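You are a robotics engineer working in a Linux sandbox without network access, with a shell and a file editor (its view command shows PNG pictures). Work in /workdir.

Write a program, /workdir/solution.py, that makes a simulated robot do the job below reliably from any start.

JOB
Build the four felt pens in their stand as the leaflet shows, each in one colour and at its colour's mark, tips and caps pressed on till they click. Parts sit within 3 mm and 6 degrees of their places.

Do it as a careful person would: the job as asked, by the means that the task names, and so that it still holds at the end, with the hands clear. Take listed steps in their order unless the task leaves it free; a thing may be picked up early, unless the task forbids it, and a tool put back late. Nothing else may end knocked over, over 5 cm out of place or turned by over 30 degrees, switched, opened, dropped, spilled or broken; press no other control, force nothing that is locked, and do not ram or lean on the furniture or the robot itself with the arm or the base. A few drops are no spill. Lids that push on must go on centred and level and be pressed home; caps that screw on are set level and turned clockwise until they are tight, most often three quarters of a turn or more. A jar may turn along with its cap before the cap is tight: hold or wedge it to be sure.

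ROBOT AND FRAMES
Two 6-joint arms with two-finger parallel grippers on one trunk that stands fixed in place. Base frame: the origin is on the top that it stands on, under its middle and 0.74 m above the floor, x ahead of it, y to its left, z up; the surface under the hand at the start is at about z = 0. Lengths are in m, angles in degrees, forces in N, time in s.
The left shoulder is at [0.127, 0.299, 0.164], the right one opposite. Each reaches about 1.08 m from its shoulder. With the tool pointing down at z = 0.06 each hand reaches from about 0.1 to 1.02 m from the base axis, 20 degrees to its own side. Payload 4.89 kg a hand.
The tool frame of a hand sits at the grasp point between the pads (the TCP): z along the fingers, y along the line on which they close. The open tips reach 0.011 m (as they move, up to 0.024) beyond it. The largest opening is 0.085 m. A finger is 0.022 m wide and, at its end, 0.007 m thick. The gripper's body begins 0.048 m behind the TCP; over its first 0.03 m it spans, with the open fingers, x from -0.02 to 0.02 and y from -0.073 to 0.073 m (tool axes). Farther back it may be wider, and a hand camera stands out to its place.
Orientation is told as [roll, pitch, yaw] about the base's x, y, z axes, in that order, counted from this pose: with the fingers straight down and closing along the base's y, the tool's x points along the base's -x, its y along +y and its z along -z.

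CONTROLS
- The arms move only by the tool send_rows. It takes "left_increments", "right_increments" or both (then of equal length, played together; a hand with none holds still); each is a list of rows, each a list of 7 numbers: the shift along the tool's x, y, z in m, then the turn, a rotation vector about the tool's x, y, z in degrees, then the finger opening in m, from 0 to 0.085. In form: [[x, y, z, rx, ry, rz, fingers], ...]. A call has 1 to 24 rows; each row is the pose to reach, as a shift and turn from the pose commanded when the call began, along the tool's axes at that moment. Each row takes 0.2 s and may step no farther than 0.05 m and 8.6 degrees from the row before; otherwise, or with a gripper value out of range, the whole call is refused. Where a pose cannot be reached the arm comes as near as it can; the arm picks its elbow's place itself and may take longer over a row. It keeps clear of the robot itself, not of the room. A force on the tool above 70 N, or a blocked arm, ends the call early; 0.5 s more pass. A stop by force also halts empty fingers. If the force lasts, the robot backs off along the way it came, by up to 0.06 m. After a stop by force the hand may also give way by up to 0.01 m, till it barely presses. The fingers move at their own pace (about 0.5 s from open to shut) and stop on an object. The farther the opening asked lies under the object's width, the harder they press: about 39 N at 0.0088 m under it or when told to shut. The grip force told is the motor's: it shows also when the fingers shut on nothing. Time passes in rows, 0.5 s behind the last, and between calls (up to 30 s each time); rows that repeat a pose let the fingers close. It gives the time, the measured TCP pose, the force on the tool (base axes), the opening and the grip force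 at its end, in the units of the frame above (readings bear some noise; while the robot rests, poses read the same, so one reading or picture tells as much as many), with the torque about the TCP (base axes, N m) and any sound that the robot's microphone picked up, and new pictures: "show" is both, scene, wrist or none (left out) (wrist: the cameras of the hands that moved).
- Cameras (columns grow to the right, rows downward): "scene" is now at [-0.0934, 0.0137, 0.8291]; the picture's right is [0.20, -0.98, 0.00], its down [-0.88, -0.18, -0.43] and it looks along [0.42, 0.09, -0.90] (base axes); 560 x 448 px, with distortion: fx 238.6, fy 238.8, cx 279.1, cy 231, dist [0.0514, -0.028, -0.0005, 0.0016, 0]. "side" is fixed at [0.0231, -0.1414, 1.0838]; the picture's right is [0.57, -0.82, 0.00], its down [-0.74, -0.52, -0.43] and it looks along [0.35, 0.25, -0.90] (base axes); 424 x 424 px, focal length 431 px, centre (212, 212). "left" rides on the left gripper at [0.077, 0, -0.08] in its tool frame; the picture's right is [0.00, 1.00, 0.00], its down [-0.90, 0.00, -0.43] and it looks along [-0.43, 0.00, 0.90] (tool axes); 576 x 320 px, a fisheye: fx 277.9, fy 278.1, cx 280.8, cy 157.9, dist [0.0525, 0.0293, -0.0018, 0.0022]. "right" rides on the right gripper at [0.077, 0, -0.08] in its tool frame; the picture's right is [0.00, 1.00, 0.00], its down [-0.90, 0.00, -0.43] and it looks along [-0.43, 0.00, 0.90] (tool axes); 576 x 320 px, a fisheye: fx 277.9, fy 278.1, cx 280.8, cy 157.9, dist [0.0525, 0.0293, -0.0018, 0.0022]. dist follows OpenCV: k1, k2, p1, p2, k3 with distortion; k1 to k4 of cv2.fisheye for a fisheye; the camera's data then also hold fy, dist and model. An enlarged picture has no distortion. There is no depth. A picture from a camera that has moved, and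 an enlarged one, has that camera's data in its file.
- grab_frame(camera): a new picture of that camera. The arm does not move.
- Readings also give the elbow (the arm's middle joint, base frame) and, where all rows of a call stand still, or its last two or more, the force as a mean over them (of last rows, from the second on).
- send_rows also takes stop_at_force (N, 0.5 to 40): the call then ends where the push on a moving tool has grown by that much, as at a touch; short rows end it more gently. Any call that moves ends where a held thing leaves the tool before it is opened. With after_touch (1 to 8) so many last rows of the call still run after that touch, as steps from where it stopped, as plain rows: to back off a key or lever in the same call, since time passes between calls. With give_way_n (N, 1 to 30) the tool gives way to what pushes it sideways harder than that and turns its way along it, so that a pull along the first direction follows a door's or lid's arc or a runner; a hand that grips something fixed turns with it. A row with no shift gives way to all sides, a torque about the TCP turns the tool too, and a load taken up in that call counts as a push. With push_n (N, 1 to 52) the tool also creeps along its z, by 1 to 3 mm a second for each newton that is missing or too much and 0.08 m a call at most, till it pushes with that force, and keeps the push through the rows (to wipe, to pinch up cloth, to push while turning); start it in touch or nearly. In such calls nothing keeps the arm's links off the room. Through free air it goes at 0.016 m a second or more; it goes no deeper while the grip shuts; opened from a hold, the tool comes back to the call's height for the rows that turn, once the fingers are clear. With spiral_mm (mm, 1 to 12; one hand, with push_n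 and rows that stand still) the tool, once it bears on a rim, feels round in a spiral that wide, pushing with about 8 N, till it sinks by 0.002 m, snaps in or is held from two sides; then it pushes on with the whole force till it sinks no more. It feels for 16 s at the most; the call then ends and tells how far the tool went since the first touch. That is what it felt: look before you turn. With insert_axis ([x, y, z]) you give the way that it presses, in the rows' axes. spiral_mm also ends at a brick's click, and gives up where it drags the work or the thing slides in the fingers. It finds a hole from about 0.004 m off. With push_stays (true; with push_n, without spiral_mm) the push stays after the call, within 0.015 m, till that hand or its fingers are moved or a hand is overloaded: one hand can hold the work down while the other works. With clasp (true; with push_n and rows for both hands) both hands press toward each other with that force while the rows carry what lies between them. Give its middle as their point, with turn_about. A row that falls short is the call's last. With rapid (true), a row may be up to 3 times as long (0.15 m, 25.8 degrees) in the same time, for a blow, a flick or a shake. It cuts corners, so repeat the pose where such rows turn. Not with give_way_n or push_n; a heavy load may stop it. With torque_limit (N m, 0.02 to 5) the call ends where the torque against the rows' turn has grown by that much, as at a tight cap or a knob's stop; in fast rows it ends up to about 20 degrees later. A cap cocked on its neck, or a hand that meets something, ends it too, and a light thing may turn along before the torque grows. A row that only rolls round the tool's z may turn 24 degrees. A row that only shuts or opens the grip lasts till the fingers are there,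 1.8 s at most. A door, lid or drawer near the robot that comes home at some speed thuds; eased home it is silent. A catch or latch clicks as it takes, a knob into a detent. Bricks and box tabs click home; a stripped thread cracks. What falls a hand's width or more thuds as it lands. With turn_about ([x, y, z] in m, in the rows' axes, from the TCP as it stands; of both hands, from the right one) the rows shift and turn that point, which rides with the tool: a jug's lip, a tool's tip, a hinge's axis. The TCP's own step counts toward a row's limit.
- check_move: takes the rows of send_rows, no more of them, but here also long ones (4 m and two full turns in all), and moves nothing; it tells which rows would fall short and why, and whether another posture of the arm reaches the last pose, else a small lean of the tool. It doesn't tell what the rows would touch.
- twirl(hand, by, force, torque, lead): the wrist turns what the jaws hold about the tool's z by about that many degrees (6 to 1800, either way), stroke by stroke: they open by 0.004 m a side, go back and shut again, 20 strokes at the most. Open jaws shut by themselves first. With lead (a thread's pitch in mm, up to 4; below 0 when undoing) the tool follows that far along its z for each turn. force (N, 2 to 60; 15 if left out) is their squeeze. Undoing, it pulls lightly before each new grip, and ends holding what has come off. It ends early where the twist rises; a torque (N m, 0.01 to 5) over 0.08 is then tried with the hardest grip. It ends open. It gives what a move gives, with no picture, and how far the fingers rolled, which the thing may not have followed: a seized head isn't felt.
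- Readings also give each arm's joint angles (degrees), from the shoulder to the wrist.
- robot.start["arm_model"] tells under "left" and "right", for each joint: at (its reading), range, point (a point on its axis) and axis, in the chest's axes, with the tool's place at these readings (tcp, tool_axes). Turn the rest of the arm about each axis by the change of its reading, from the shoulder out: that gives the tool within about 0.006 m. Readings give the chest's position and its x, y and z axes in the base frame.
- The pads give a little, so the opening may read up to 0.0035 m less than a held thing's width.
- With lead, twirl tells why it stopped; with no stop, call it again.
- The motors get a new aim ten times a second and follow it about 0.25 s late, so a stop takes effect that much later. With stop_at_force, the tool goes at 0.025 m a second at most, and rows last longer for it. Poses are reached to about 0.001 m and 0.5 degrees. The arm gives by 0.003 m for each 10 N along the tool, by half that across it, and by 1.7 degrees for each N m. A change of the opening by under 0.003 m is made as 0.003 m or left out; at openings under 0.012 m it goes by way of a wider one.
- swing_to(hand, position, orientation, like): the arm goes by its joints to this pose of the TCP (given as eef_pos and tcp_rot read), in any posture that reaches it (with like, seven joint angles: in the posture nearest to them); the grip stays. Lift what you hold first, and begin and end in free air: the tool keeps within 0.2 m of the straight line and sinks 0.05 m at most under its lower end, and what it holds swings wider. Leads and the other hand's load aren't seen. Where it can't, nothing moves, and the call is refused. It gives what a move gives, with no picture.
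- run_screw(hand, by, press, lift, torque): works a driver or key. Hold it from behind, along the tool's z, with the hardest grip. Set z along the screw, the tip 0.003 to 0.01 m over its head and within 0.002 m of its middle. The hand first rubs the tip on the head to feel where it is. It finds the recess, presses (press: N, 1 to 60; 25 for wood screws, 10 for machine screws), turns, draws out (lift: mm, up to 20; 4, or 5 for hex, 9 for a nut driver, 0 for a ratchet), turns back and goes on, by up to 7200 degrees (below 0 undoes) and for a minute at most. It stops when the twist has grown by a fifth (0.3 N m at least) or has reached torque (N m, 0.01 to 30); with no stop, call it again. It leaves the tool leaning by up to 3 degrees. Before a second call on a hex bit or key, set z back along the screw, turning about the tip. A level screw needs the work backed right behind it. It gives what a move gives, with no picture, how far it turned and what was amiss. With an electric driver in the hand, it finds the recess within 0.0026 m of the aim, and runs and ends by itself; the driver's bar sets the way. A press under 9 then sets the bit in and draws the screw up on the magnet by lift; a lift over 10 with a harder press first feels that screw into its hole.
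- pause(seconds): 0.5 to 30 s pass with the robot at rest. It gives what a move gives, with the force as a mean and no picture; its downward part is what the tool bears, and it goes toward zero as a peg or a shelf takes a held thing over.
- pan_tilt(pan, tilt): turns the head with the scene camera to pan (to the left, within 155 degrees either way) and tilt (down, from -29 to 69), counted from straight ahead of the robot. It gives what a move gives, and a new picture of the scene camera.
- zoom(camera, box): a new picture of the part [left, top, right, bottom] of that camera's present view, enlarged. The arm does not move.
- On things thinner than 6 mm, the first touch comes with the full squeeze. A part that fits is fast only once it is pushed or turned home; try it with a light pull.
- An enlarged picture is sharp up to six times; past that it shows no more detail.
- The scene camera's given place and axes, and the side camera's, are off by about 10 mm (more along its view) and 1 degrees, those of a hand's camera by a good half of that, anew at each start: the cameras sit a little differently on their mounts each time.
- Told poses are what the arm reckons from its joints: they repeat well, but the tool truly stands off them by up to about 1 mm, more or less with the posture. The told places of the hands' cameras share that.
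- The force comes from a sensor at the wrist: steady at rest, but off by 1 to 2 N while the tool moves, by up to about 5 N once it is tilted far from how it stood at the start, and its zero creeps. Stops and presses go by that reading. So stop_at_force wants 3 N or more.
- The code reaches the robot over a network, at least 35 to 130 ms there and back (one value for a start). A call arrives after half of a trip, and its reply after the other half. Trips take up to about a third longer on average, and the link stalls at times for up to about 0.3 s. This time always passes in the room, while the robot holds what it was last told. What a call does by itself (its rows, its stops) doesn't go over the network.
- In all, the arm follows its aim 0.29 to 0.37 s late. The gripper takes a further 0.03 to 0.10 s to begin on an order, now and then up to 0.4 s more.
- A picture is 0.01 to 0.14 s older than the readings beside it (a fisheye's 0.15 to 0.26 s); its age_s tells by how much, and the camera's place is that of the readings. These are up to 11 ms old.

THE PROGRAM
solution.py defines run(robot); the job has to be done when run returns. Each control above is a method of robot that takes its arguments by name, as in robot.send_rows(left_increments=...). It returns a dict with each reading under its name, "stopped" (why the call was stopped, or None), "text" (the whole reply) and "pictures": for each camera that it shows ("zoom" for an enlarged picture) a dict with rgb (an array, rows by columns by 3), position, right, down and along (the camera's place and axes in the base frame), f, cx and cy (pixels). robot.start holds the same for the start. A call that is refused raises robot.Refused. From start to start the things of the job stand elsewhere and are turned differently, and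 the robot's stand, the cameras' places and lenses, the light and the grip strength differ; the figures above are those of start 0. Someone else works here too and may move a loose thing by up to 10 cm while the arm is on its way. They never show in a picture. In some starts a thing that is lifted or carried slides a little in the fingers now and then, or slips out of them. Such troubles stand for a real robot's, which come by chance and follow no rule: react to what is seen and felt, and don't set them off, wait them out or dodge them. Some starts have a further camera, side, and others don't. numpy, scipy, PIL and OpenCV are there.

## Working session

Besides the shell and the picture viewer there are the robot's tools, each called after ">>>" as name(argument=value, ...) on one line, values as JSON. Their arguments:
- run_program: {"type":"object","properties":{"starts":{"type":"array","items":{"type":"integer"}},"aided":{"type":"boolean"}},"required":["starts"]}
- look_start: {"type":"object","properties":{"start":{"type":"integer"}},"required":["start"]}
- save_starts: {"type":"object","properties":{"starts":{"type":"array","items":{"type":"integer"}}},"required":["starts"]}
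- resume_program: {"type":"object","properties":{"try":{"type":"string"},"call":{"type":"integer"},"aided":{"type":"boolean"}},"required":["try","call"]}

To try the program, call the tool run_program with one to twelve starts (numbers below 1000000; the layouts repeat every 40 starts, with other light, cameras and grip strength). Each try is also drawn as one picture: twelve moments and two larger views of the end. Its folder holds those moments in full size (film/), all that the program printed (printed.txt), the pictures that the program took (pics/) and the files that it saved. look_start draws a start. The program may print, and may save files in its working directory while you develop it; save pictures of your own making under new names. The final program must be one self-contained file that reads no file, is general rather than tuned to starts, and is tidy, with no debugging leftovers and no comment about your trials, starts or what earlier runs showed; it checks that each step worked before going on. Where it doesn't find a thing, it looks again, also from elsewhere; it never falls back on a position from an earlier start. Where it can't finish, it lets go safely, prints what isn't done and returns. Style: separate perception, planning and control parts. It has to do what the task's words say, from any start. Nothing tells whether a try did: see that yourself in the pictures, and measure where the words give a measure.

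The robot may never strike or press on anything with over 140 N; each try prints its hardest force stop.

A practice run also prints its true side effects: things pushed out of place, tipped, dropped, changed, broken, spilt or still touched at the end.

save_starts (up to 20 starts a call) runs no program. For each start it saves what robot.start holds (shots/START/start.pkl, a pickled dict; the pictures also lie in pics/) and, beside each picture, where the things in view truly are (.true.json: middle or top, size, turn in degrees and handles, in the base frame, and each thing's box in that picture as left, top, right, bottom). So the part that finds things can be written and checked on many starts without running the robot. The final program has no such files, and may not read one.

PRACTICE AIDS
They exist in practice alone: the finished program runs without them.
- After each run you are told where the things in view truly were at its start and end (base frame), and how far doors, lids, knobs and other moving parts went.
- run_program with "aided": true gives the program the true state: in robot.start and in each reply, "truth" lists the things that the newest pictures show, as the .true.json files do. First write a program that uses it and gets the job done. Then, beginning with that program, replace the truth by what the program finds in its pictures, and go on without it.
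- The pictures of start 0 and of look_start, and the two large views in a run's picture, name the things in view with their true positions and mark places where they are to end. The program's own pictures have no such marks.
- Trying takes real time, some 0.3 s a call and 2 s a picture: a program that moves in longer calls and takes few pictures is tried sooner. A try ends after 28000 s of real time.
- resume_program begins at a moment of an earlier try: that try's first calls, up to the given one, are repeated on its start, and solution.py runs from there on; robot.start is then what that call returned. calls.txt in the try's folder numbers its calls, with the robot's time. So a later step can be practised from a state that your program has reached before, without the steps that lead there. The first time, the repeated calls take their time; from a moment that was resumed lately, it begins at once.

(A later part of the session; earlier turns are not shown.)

```bash
cd /workdir && wc -l src/*.py && cat src/30_perception.py
```

```text
   164 src/10_geometry.py
   332 src/20_kit.py
   129 src/25_robot.py
   605 src/30_perception.py
   469 src/40_planning.py
   159 src/50_control.py
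   537 src/60_job.py
  2395 total
# ======================================================================================
# Perception
# ======================================================================================

TABLE_AREA = np.array([[-0.1, -0.75], [0.72, 0.85]])  # corners of the area that is mapped
MAP_CELL = 2 * MM
LEAST_TRUST, FULL_TRUST = 0.45, 0.82


def camera_frame(picture):
    """Where the robot reckons that a picture was taken from."""
    axes = np.array([picture["right"], picture["down"], picture["along"]]).T
    return pose(Rotation.from_matrix(axes).as_matrix(), picture["position"])


class HandCamera:
    """A wrist camera: its fisheye lens, and how it really sits on its mount."""

    def __init__(self, picture):
        self.focal = np.array([picture["f"], picture.get("fy", picture["f"])])
        self.centre = np.array([picture["cx"], picture["cy"]])
        self.distortion = np.array(picture.get("dist", np.zeros(4)))[:4]
        self.size = np.array(picture["rgb"].shape[1::-1])
        self.correction = np.eye(4)
        self.balance = np.ones(3, np.float32)

    def box_around(self, points):
        """The box to enlarge so as to show these points, given in the camera's axes."""
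        off_axis = np.arctan2(norm(points[:, :2]), points[:, 2])[:, None]
        bent = off_axis * (1 + off_axis ** [2, 4, 6, 8] @ self.distortion[:, None])
        pixels = self.centre + self.focal * bent * unit(points[:, :2])
        middle = np.clip((pixels.min(0) + pixels.max(0)) / 2, 20, self.size - 20)
        half = np.clip(np.ptp(pixels, axis=0).max() / 2, 45, 150)
        half = np.minimum(half, np.minimum(middle, self.size - middle))
        return [int(round(value)) for value in (*(middle - half), *(middle + half))]

    def set_balance(self, views):
        """Takes the colour cast from pictures that show mostly the grey table."""
        pixels = np.vstack([view.raw[::6, ::6].reshape(-1, 3) for view in views]) + 1.0
        tints = pixels / pixels.mean(1, keepdims=True)
        usual = tints[norm(tints - np.median(tints, axis=0)) < 0.15]
        self.balance = (1 / np.median(usual, axis=0)).astype(np.float32)

    def balanced(self, raw):
        """A picture without the cast; a channel at its limit is taken to be the brightest."""
        rgb = raw * self.balance
        return rgb + ramp(raw, 238, 250) * (rgb.max(2, keepdims=True) - rgb)


class View:
    """An enlarged picture of a hand camera; `fingers` are the solids that block its sight."""

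    def __init__(self, picture, camera, fingers=()):
        self.picture, self.camera, self.fingers = picture, camera, list(fingers)
        self.raw = np.asarray(picture["rgb"], np.float32)
        self.rgb = cv2.GaussianBlur(camera.balanced(self.raw), (0, 0), 0.7)
        self.told = camera_frame(picture)
        self.frame = self.told @ camera.correction
        self.eye = self.frame[:3, 3]
        self.focal, self.centre = picture["f"], np.array([picture["cx"], picture["cy"]]) - 0.5
        self.size = np.array(self.raw.shape[1::-1])

    def project(self, points, frame=None):
        inner = local(self.frame if frame is None else frame, points)
        return self.centre + self.focal * inner[..., :2] / np.maximum(inner[..., 2:], MM)

    def rays(self, pixels):
        inner = np.c_[(pixels - self.centre) / self.focal, np.ones(len(pixels))]
        return inner @ self.frame[:3, :3].T

    def pixel_size(self, point):
        return max(local(self.frame, point)[2], 0.02) / self.focal

    def frames(self, points, border=3):
        pixels = self.project(points)
        return ((pixels >= border) & (pixels < self.size - 1 - border)).all(-1)

    def sees(self, points, screens=()):
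        seen, solids = self.frames(points), [*self.fingers, *screens]
        if solids and seen.any():
            offsets = np.array([solid.centre for solid in solids]) - self.eye
            ahead = (offsets @ unit(points - self.eye).T).max(1)
            for solid, aside in zip(solids, norm(offsets) ** 2 - ahead ** 2):
                if aside < solid.extent ** 2:
                    seen &= ~solid.hides(self.eye, points)
        return seen

    def sample(self, image, points):
        """The image's values where a two-dimensional array of points appears."""
        pixels = self.project(points).astype(np.float32)
        return cv2.remap(image, pixels, None, cv2.INTER_LINEAR, borderMode=cv2.BORDER_REPLICATE)

    @cached_property
    def likeness(self):
        """For each material, how much each pixel looks like it, from 0 to 1."""
        hue, saturation, value = cv2.split(cv2.cvtColor(self.rgb, cv2.COLOR_RGB2HSV))

        def tinted(middle, spread, dullest=-1.0):
            off = np.abs((hue - middle + 180) % 360 - 180)
            return (ramp(off, spread + 6, spread) * ramp(saturation, dullest, dullest + 0.15)
                    * ramp(value, 15, 30))

        coloured = tinted(355, 14, 0.3) + tinted(135, 35, 0.08) + tinted(226, 18, 0.25)
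        window = int(self.focal * 0.035 / max(self.eye[2], 0.1)) | 1
        dark = ramp(value / (fill_gaps(cv2.blur(value, (5, 5)), window) + 1), 0.75, 0.55)
        yellow = self.rgb[..., :2].mean(2) - self.rgb[..., 2]
        glare = ramp(self.raw[..., :2].min(2), 240, 250)
        return {"dye": coloured, "plastic": fill_gaps(np.maximum(coloured, dark), window // 5 | 1),
                "wood": np.maximum(ramp(yellow, 12, 28) * tinted(47, 27), 0.8 * glare),
                "paper": self.rgb.min(2) / 255}

    @cached_property
    def shades(self):
        """The picture on a scale on which dark or dull-coloured things stand out as well."""
        return np.dstack([np.sqrt(self.rgb + 10), 3 * self.likeness["dye"]])


def renewed(scans):
    """Each arm's views under its camera's present calibration."""
    return {arm: [View(view.picture, view.camera, view.fingers) for view in views]
            for arm, views in scans.items()}


def fill_gaps(image, width):
    return cv2.morphologyEx(image, cv2.MORPH_CLOSE, np.ones((width, width), np.uint8))


def find_edges(view, points, tangents, reach):
    """Looks across an outline for the picture's edges.

    Returns for each point the direction across, how far that way the edge lies and how clear
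    it is, from 0 to 1.
    """
    across = unit(np.cross(points - view.eye, tangents))
    step = max(view.pixel_size(points.mean(0)) / 2, reach / 30)
    count = int(reach / step) + 4
    offsets = np.arange(-count, count + 1) * step
    lines = points[:, None] + offsets[:, None] * across[:, None]
    colours = sum(view.sample(view.rgb, lines + k * step * tangents[:, None]) for k in (-3, 0, 3))
    shades = np.sqrt(colours / 3 + 10)
    contrast, offsets = norm(shades[:, 4:] - shades[:, :-4]), offsets[3:-3]
    before, here, after = contrast[:, :-2], contrast[:, 1:-1], contrast[:, 2:]
    peaks = (here >= before) & (here > after) & (here > 0.25)
    best = np.argmax(peaks * np.sqrt(here) * np.exp(-0.7 * (offsets / reach) ** 2), axis=1)
    pick = np.arange(len(points)), best
    strength = peaks[pick] * ramp(here[pick], 0.2, 0.7)
    slope = norm(colours[:, 4:] - colours[:, :-4])
    before, here, after = slope[:, :-2][pick], slope[:, 1:-1][pick], slope[:, 2:][pick]
    between = np.clip(0.5 * (after - before) / np.maximum(2 * here - before - after, 1e-3), -1, 1)
    return across, offsets[best] + between * step, strength


def measure_outline(thing, views, reach, screens):
    """For each view that shows a thing: rows of (point, direction across, miss, found, pixel)."""
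    for view in views:
        points, tangents = thing.outline(local(thing.frame, view.eye))
        points, tangents = apply(thing.frame, points), tangents @ thing.frame[:3, :3].T
        seen = view.sees(points, screens)
        if seen.sum() >= 10:
            points, pixel = points[seen], view.pixel_size(points[seen].mean(0))
            edges = find_edges(view, points, tangents[seen], max(reach, 2 * pixel))
            yield np.column_stack([points, *edges, np.full(len(points), pixel)])


def robust_step(slopes, miss, found, pixel, span, stiffness, change):
    """The further change that best explains the misses, with little heed to stray ones."""
    step = np.zeros_like(change)
    for share in (1, 0.5, 0.3, 0.2, 0.2):
        left = (miss - slopes @ step) / np.maximum(share * span, 0.6 * pixel)
        weighted = slopes.T * found / (1 + left ** 2) ** 2 / (1.5 * pixel) ** 2
        step = np.linalg.solve(weighted @ slopes + stiffness, weighted @ miss - stiffness @ change)
    return step


def outline_support(thing, views, screens):
    """The share of a thing's visible outline that lies on edges; each view may be a bit off."""
    borne_out = [np.zeros(1)]
    for rows in measure_outline(thing, views, 0.6 * MM, screens):
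        across, (miss, found, pixel) = rows[:, 3:6], rows[:, 6:].T
        shift = robust_step(across, miss, found, pixel, 0.6 * MM, np.eye(3) / (0.3 * MM) ** 2,
                            np.zeros(3))
        borne_out.append(found * (abs(miss - across @ shift) < np.maximum(0.3 * MM, 0.9 * pixel)))
    return float(np.concatenate(borne_out).mean())


def fit_outline(thing, views, slack, reach=2 * MM, screens=(), about=None):
    """Moves a thing till its outline lies on the edges in the views.

    slack tells how far it may be off: three shifts in mm and three turns in degrees, along
    the axes of the frame `about` (else the base's axes at the thing's middle). Returns the
    moved thing and the support for it, from 0 to 1.
    """
    about = pose(np.eye(3), thing.middle) if about is None else about
    axes, pivot, start = about[:3, :3], about[:3, 3], thing.frame
    stiffness = np.diag((np.array(slack) * np.repeat([MM, DEG], 3)) ** -2.0)
    change = np.zeros(6)
    for span in (reach, *np.geomspace(reach, 0.5 * MM, 4)):
        rows = np.vstack([np.zeros((0, 9)), *measure_outline(thing, views, span, screens)])
        if len(rows) < 20:
            return thing, 0.0
        levers, across = rows[:, :3] - pivot - axes @ change[:3], rows[:, 3:6]
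        slopes = np.c_[across @ axes, np.cross(levers, across) @ axes]
        change += robust_step(slopes, *rows[:, 6:].T, span, stiffness, change)
        frame = shifted(turned(start, turn(axes @ change[3:]), pivot), axes @ change[:3])
        thing = replace(thing, frame=frame)
    return thing, outline_support(thing, views, screens)


def top_map(views, material, height):
    """What the views show of a material on a level plane: (map, seen cells, their points)."""
    rays = [(view.eye, view.rays(view.size * [[0, 0], [0, 1], [1, 0], [1, 1]])) for view in views]
    corners = np.vstack([eye + ray * eye[2] / np.maximum(-ray[:, 2:], 0.1) for eye, ray in rays])
    area = np.clip([corners.min(0)[:2], corners.max(0)[:2]], *TABLE_AREA)
    ticks = [np.arange(low - 0.01, high + 0.01, MAP_CELL) for low, high in area.T]
    x, y = np.meshgrid(*ticks, indexing="ij")
    points = np.stack([x, y, np.full_like(x, height)], -1)
    seen = [view.frames(points) for view in views]
    total = sum(mask * view.sample(view.likeness[material], points)
                for mask, view in zip(seen, views))
    count = sum(seen)
    return (total / np.maximum(count, 1)).astype(np.float32), count > 0, points


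def match_pattern(image, points, pattern, yaws, radius):
    """The best place and yaw of a pattern on a top map, as (frame, contrast)."""
    ticks = np.arange(-int(radius / MAP_CELL), int(radius / MAP_CELL) + 1) * MAP_CELL
    x, y = np.meshgrid(ticks, ticks, indexing="ij")
    best, frame = -np.inf, None
    for yaw in yaws:
        weights = pattern(x * np.cos(yaw) + y * np.sin(yaw), y * np.cos(yaw) - x * np.sin(yaw))
        plus, minus = np.maximum(weights, 0), np.maximum(-weights, 0)
        kernel = (plus / plus.sum() - minus / minus.sum()).astype(np.float32)
        scores = cv2.filter2D(image, -1, kernel, borderType=cv2.BORDER_CONSTANT)
        cell = np.unravel_index(scores.argmax(), scores.shape)
        if scores[cell] > best:
            best, frame = scores[cell], pose(turn(yaw * UP), points[cell] * [1, 1, 0])
    return frame, float(best)


def find_blocks(kind, views, known=()):
    """Searches the views for wooden blocks of a kind, other than the known ones."""
    wood, seen, points = top_map(views, "wood", kind.size[2])
    wood[~seen] = 0.5
    yaws = np.arange(0, 360 if kind is Stand else 180, 4) * DEG
    known = list(known)
    for _ in range(5):
        for block in known:
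            wood[block.solids[0].distance(points * [1, 1, 0]) < 4 * MM] = 0
        frame, contrast = match_pattern(wood - 0.5, points, kind.pattern, yaws, 0.15)
        if contrast < 0.33:
            return
        block = kind(frame)
        known.append(block)
        camera = min(views, key=lambda view: norm(view.eye - block.middle)).camera
        own_views = [view for view in views if view.camera is camera]
        for reach in (8 * MM, 3 * MM):
            block, support = fit_outline(block, own_views, (8, 8, 8, 0.2, 0.2, 4), reach)
        if support * np.mean(np.any([view.frames(block.rim) for view in views], axis=0)) > 0.4:
            yield block


def find_stand(views):
    return next(find_blocks(Stand, views), None)


def find_holders(views, stand):
    """The rack and the board, which look alike but for their height; None if not seen."""
    blocks = sorted(itertools.islice(find_blocks(Board, views, [stand]), 2),
                    key=lambda block: block.middle[2])
    rise, rack = Rack.size[2] - Board.size[2], None
    if len(blocks) == 2 or (blocks and blocks[0].frame[2, 3] > rise / 2):
        rack = Rack(shifted(blocks.pop().frame, -rise * UP))
    return rack, blocks[0] if blocks else None


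def find_leaflet(views):
    """Finds the sheet by the step to white at its lower edge; it stands beyond the work."""
    points = top_map(views, "paper", 0.0)[2]
    edge = np.zeros(points.shape[:2], np.float32)
    for view in views:
        paper, inside = view.likeness["paper"], points + [5 * MM, 0, 0]
        before, beyond = view.sample(paper, points), view.sample(paper, inside)
        step = ramp(beyond / (before + 0.01), 1.05, 1.2) * ramp(beyond / np.median(paper), 0.9, 1.1)
        edge = np.maximum(edge, step * (view.frames(inside) & (points[..., 0] > 0.35)))
    frame, contrast = match_pattern(edge, points, Leaflet.pattern, np.arange(-30, 31) * DEG, 0.26)
    return Leaflet(frame) if contrast > 0.3 else None


def find_walls(view):
    """How far the table reaches ahead and to the left, by the step to the brighter walls."""
    steps, strip = np.arange(0, 0.26, MAP_CELL), np.linspace(-0.18, -0.02, 30)
    walls = NEAREST_WALLS.copy()
    for axis in (0, 1):
        out, along = np.eye(3)[[axis, 1 - axis]]
        points = [*NEAREST_WALLS, 0] + steps[:, None, None] * out + strip[:, None] * along
< truncated lines 305-321 >
...oard end for end if what seemed to be its holes are its pegs."""
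    def evidence(option):
        brightness = [view.sample(view.likeness["paper"], option.holes[None])[0][
            view.frames(option.holes)] for view in views]
        standing = sum(norm(spots - part.at(0)).min() < 12 * MM for part in parts
                       for shape, spots in ((CAP, option.pegs), (TIP, option.holes))
                       if part.shape is shape and part.upright)
        return standing - np.mean(np.concatenate([[0.5], *brightness]))

    return max(board, Board(turned(board.frame, turn(np.pi * UP), board.middle)), key=evidence)


def calibrate(camera, views):
    """Finds how a camera sits on its hand from views of the stand taken from several sides.

    Returns the stand, or None if the views do not agree on one place for it.
    """
    sightings = [(view, find_stand([view])) for view in views]
    sightings = [(view, stand) for view, stand in sightings if stand]
    if len(sightings) < max(4, len(views) - 2):
        return None
    spots = np.vstack([Stand.row(Stand.pitch, y) for y in (Stand.hole_y, Stand.mark_y)])
    first = sightings[0][1].frame

    def unpack(values):
        return (pose(turn(values[3:6]), values[:3]),
                first @ pose(turn(values[9:]), values[6:9]))

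    def misses(values):
        correction, frame = unpack(values)
        pixels = [view.project(apply(frame, spots), view.told @ correction)
                  - view.project(apply(stand.frame, spots)) for view, stand in sightings]
        on_table = np.r_[frame[2, :2] / (0.1 * DEG), frame[2, 3] / (2 * MM)]
        return np.r_[np.ravel(pixels), values[:3] / 0.015, values[3:6] / (2 * DEG), on_table]

    solution = least_squares(misses, np.zeros(12), x_scale=MM)
    if np.sqrt(np.mean(solution.fun ** 2)) > 1.2:
        return None
    camera.correction, frame = unpack(solution.x)
    return Stand(frame)


def is_supported(shape, middles, axes, blocks, slack=3 * MM):
    """For many poses of a part: whether it stands on something or lies with both halves on it."""
    heights = np.linspace(0, shape.length, 11)
    under = unit(axes * axes[:, 2:] - UP)[:, None] * shape.radius_at(heights)[:, None]
    belly = middles[:, None] + (heights - shape.length / 2)[:, None] * axes[:, None] + under
    gaps = belly[..., 2] - ground_height(belly, blocks, -2 * MM)
    reach = belly[..., 2] - ground_height(belly, blocks, 3 * MM)
    halves = np.sort([reach[:, :6].min(1), reach[:, 5:].min(1)], axis=0)
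    return (gaps.min(1) > -slack) & (np.where(np.abs(axes[:, 2]) > 0.95, *halves) < slack)


def contour_match(shape, middles, axes, view):
    """For many poses of a part: how much of its rough contour lies near edges of the picture."""
    sight = unit(middles - view.eye)
    side = unit(np.cross(sight, axes))
    ahead, steep = np.cross(side, sight), np.abs((sight * axes).sum(1))[:, None]
    flank = np.sqrt(1 - np.minimum(steep ** 2, 1)) * shape.length / 9
    marks = [(middles + (height - shape.length / 2) * axes + sign * shape.radius_at(height) * side,
              sign * side * flank)
             for height in np.linspace(0.06, 0.9, 9) * shape.length for sign in (-1, 1)]
    for (sign, radius), angle in itertools.product(zip((-1, 1), shape.radii[[2, -3]]),
                                                   np.arange(18, 180, 36) * DEG):
        across, out = np.cos(angle) * side, sign * np.sin(angle) * ahead
        marks.append((middles + sign * shape.length / 2 * axes + radius * (across + steep * out),
                      radius * (steep * across + out)))
    points, normals = (np.stack(half, 1) for half in zip(*marks))
    inner, outer = (points + sign * 1.5 * MM * unit(normals) for sign in (-1, 1))
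    contrast = norm(view.sample(view.shades, inner) - view.sample(view.shades, outer))
    evidence = ramp(contrast, 0.5, 3.5) * (0.3 + 0.7 * view.sample(view.likeness["plastic"], inner))
    return (evidence * norm(normals)).sum(1) / norm(normals).sum(1)


def rough_scores(shape, middles, axes, views):
    """How well many poses of a part match the views that show them."""
    heights = np.linspace(0.15, 0.7, 4) * shape.length
    spine = np.stack([middles + (height - shape.length / 2) * axes
                      for height in heights if not shape.is_white(height)], axis=1)
    total, count = np.zeros(len(middles)), np.full(len(middles), 0.1)
    for view in views:
        shown = view.frames(spine).all(1) & view.sees(middles)
        filled = shown & (view.sample(view.likeness["plastic"], spine).mean(1) > 0.7)
        if filled.any():
            total[filled] += contour_match(shape, middles[filled], axes[filled], view)
        count += shown
    return total / count


def midway(image, distance):
    """For each cell of a top map: how much there is at this distance on two opposite sides."""
    steps = np.round(distance / MAP_CELL * heading(np.arange(0, 180, 10) * DEG)).astype(int)
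    return np.max([np.minimum(np.roll(image, step, (0, 1)), np.roll(image, -step, (0, 1)))
                   for step in steps[:, :2]], axis=0)


def resting_poses(shape, views, blocks):
    """Batches of middles and axes with which a part would cover plastic in the views.

    It may lie or stand on the table or a block, or lean from there on a higher block.
    """
    ways = [(0, slope) for slope in (0, 12, 22, 32, 44, 58, 90)]
    ways += [(block.size[2], slope) for block in blocks for slope in (0, 9, 90)]
    for top, slope in ways:
        rise, run = np.sin(slope * DEG), np.cos(slope * DEG)
        height = top + rise * shape.length / 2 + run * shape.radius
        plastic, _, points = top_map(views, "plastic", height)
        plastic = cv2.erode(plastic, np.ones((2, 2), np.uint8))
        if shape.is_white(shape.length / 2):
            plastic = np.max([midway(plastic, gap * MM) for gap in (0, 6, 11)], axis=0)
        cells = points[plastic > 0.7]
        cells = cells[(ground_height(cells, blocks, -4 * MM) <= top)
                      & (ground_height(cells, blocks, 4 * MM + run * rise * shape.length) >= top)]
        level = run * heading(np.arange(0, 360, 10) * DEG)
        if slope == 0:
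            axes = level
        elif slope == 90:
            axes = np.array([UP, -UP])[shape.radii[[1, -2]] > 0.04 * shape.length]
        else:
            axes = np.vstack([level + rise * UP, level - rise * UP])
            cells = cells[ground_height(cells, blocks, shape.length / 2) > top]
        for batch in np.array_split(cells, len(cells) // 400 + 1):
            yield np.repeat(batch, len(axes), axis=0), np.tile(axes, (len(batch), 1))


def loose_guesses(shape, views, blocks, taken):
    """Distinct poses of parts of a shape outside the taken solids, the most promising first."""
    found = [np.zeros((0, 7))]
    for middles, axes in resting_poses(shape, views, blocks):
        keep = is_supported(shape, middles, axes, blocks)
        if keep.any():
            scores = rough_scores(shape, middles[keep], axes[keep], views)
            found.append(np.c_[scores, middles[keep], axes[keep]][scores > 0.4])
    poses = np.vstack(found)
    for solid in taken:
        poses = poses[solid.distance(poses[:, 1:4]) > 0]
    return best_poses(shape, poses, 2 * shape.radius, 120 * DEG)


def best_poses(shape, poses, spacing, spread):
    """Parts from rows of (score, middle, axis), best first, each well apart from better ones."""
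    while len(poses):
        middle, axis = poses[poses[:, 0].argmax(), 1:].reshape(2, 3)
        yield Part(shape, "", pose(swing(UP, axis), middle - axis * shape.length / 2))
        apart = (norm(poses[:, 1:4] - middle) > spacing) | (poses[:, 4:] @ axis < np.cos(spread))
        poses = poses[apart]


def surface_samples(part, views, screens):
    """The colour and likeness to plastic where a part faces the cameras; its flanks mirror."""
    points, normals = part.shape.surface
    points, normals = apply(part.frame, points), normals @ part.frame[:3, :3].T
    samples = [np.zeros((0, 5))]
    for view in views:
        facing = (unit(view.eye - points) * normals).sum(1)
        values = [view.sample(image, points[None])[0]
                  for image in (view.rgb, view.likeness["plastic"])]
        shown = (facing > 0.3) & view.sees(points, screens)
        samples.append(np.column_stack([facing, *values])[shown])
    samples = np.vstack(samples)
    samples = samples[np.argsort(-samples[:, 0])]
    samples = samples[:max(len(samples) // 3, np.count_nonzero(samples[:, 0] > 0.6))]
    return samples[:, 1:4], samples[:, 4]


def read_colour(part, views, screens):
    """The name of a part's colour, and how much its surface looks like such a part's, 0 to 1."""
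    rgb, plastic = surface_samples(part, views, screens)
    if len(rgb) < 8:
        return "", 0.0
    red, green, blue = np.median(rgb.T / (rgb.sum(1) + 1), axis=1)
    leads = {"red": red - green - 0.17, "green": green - (red + blue) / 2 - 0.033,
             "blue": blue - max(red, green) - 0.055, "black": 0, "": min(red, green) - blue - 0.085}
    colour = max(leads, key=leads.get)
    white = band_brightness(part, views, screens) / (np.median(rgb.min(1)) + 1)
    return colour, bool(colour) * ramp(plastic.mean(), 0.2, 0.7) * (1 + ramp(white, 1.15, 1.5)) / 2


def band_brightness(part, views, screens):
    """How bright a part's white band appears; infinite if no view faces one."""
    normals = heading(np.arange(0, 360, 15) * DEG) @ part.frame[:3, :3].T
    values = []
    for view, band in itertools.product(views, part.shape.bands):
        points = part.at(band.mean()) + part.shape.radius_at(band.mean()) * normals
        facing = (unit(view.eye - points) * normals).sum(1) > min(2.6 * MM / np.ptp(band), 0.85)
        points = points[facing & view.sees(points, screens)]
        if len(points):
            rings = points + np.linspace(-MM, MM, 5)[:, None, None] * part.axis
            values.extend(view.sample(view.rgb, rings).min(2).max(0))
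    return np.median(values) if values else np.inf


def refine_part(part, views, blocks, reach=2 * MM):
    """Fits a resting part to the views; returns it, coloured, and a trust from 0 to 1."""
    screens = [block.solids[0] for block in blocks]
    if part.upright:
        slack = (3, 3, 1, 1, 1, 1)
    else:
        slack = (3, 3, 2, 8, 8, 8) if len(views) > 1 else (3, 3, 0.3, 1, 1, 8)
    part, support = fit_outline(part, views, slack, reach, screens)
    colour, look = read_colour(part, views, screens)
    if part.upright:
        likely = any(slot.shape is part.shape and slot.is_under(part.middle)
                     for block in blocks for slot in block.slots)
    else:
        likely = is_supported(part.shape, part.middle[None], part.axis[None], blocks)[0]
    return replace(part, colour=colour), float(support * look * (1 if likely else 0.8))


def polish(part, trust, views, blocks):
    """Fits a doubtful part anew from poses around it, as its shadow may have misled the fit."""
    best = part, trust
    if trust < FULL_TRUST and not part.upright:
        shifts = np.array(list(itertools.product(range(-6, 7), range(-6, 7), [0]))) * MM
        spun = [turn(angle * DEG * UP) @ part.axis for angle in range(-15, 16, 5)]
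        middles = np.repeat(part.middle + shifts, len(spun), axis=0)
        axes = np.tile(spun, (len(shifts), 1))
        poses = np.c_[rough_scores(part.shape, middles, axes, views), middles, axes]
        for guess in itertools.islice(best_poses(part.shape, poses, 2.1 * MM, 12 * DEG), 6):
            best = max(best, refine_part(guess, views, blocks), key=lambda sighting: sighting[1])
    return best


def fit_held(part, view, tool):
    """Finds a part in the fingers; returns it and the trust in that.

    It is taken to have slid far only if that fits the picture much better.
    """
    about = pose(tool[:3, :3], apply(tool, 0.018 * UP))
    best, to_beat = (part, 0.0), 0.0
    for x, z, tilt in sorted(itertools.product((0, -4, 4), (0, 4, -4, 8, 12), (0, -10, 10)),
                             key=lambda slide: norm(np.array(slide) * [2, 1, 0.6])):
        frame = turned(part.frame, turn(tilt * DEG * tool[:3, 1]), about[:3, 3])
        guess = replace(part, frame=shifted(frame, tool[:3, :3] @ [x, 0, z] * MM))
        found, support = fit_outline(guess, [view], (1, 1, 2, 0.7, 3, 0.7), 2.5 * MM, about=about)
        if support > to_beat:
            best, to_beat = (found, support), support + (0.05 if x or z or tilt else 0.15)
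        if support > 0.7:
            break
    return best


def find_clip(cap, view):
    """The direction of an upright cap's clip, seen from straight above, or None.

    The clip shows as two flanks that mirror each other, and an outer end.
    """
    angles = np.arange(360) * DEG

    def ring(*shares):
        radii = CAP.radius + CAP.clip * np.array(shares)[:, None, None]
        return view.sample(view.shades, cap.at(0.88 * CAP.length) + radii * heading(angles)).mean(0)

    inner, outer = ring(0.35, 0.5, 0.65, 0.8), ring(1.3, 1.5)
    slope = np.roll(inner, -2, axis=0) - np.roll(inner, 2, axis=0)
    flanks = -sum(np.roll(slope, k, axis=0) * np.roll(slope, -k, axis=0) for k in range(7, 14))
    end = norm(np.mean([np.roll(inner - outer, k, axis=0) for k in range(-8, 9)], axis=0))
    scores = np.cbrt(flanks.sum(1) * end)
    return angles[scores.argmax()] if scores.max() > 2.5 else None


def find_parts(shapes, views, blocks, known=()):
    """Searches the views for parts that lie about or stand in a holder, the surest first.

    `known` are solids of things that are not to be taken for such parts.
    """
    sightings, taken = [], list(known)

    def try_out(guesses, count):
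        for guess in itertools.islice((each for each in guesses if all(
                solid.distance(each.middle) > 0 for solid in taken)), count):
            part, trust = refine_part(guess, views, blocks)
            if 0.7 * LEAST_TRUST < trust < FULL_TRUST:
                part, trust = max((part, trust), refine_part(part, views, blocks, 3.5 * MM),
                                  key=lambda sighting: sighting[1])
            sightings.append((part, trust))
            taken.extend(part.solids if trust > FULL_TRUST else [])

    try_out([part for block in blocks for part in block.slots if part.shape in shapes], None)
    for shape in sorted(shapes, key=lambda each: -each.radius):
        try_out(loose_guesses(shape, views, blocks, taken), 20)
    return distinct([polish(part, trust, views, blocks)
                     for part, trust in distinct(sightings, 0.45 * LEAST_TRUST)], LEAST_TRUST)


def distinct(sightings, least_trust):
    """Those sightings, the surest first, that are trusted enough and overlap no surer one."""
    kept = []
    for part, trust in sorted(sightings, key=lambda sighting: -sighting[1]):
        if trust > least_trust and not any(part.overlaps(other) for other, _ in kept):
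            kept.append((part, trust))
    return kept
```

```bash
cd /workdir && cat exp/hard.py
```

```text
"hard finder cases: hard.py [v] N..."
from dev import *
C=[('026_start56',508,4,CAP,(398,-267,18)),('026_start56',508,(505,506),CAP,(398,-267,18)),('026_start41',48,4,CORE,(299,287,57)),('026_start56',81,4,CORE,(308,185,57)),
('026_start49',369,4,CORE,(271,252,31)),('026_start49',24,4,BARREL,(346,318,66)),('026_start46',34,4,BARREL,(350,250,44)),('025_start44',45,range(65,77),CORE,(57,54,4))]
for k in [int(a) for a in sys.argv[1:] if a!='v'] or range(len(C)):
    run,z0,zs,sh,p=C[k];p=np.array(p)*MM;R=Run(run);V=[R.view(z) for z in range(z0,z0+8)];stand=find_stand(V);B=[stand,*find_holders(V,stand)];lf=find_leaflet(V)
    W=V[:4] if zs==4 else [R.view(z) for z in zs];known=stand.prints+lf.solids+[s for q in stand.slots for s in q.solids]
    t0=time.time();r=find_parts(STEPS[STEPS.index(sh):],W,B,known)
    print(k,f'{time.time()-t0:.0f}s',[(str(q),(q.middle-p)*1e3,round(np.arcsin(q.axis[2])/DEG),round(t,2)) for q,t in r if norm(q.middle-p)<.025],'weak:',[(str(q),round(t,2)) for q,t in r if t<.6],flush=True)
    if 'v' in sys.argv:
        for n,g in enumerate(loose_guesses(sh,W,B,known)):
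            if norm(g.middle-p)<.025: q,t=refine_part(g,W,B);print('   ',n,(g.middle-p)*1e3,round(np.arcsin(g.axis[2])/DEG),rough_scores(sh,g.middle[None],g.axis[None],W)*100,round(t,2),(q.middle-p)*1e3)
```

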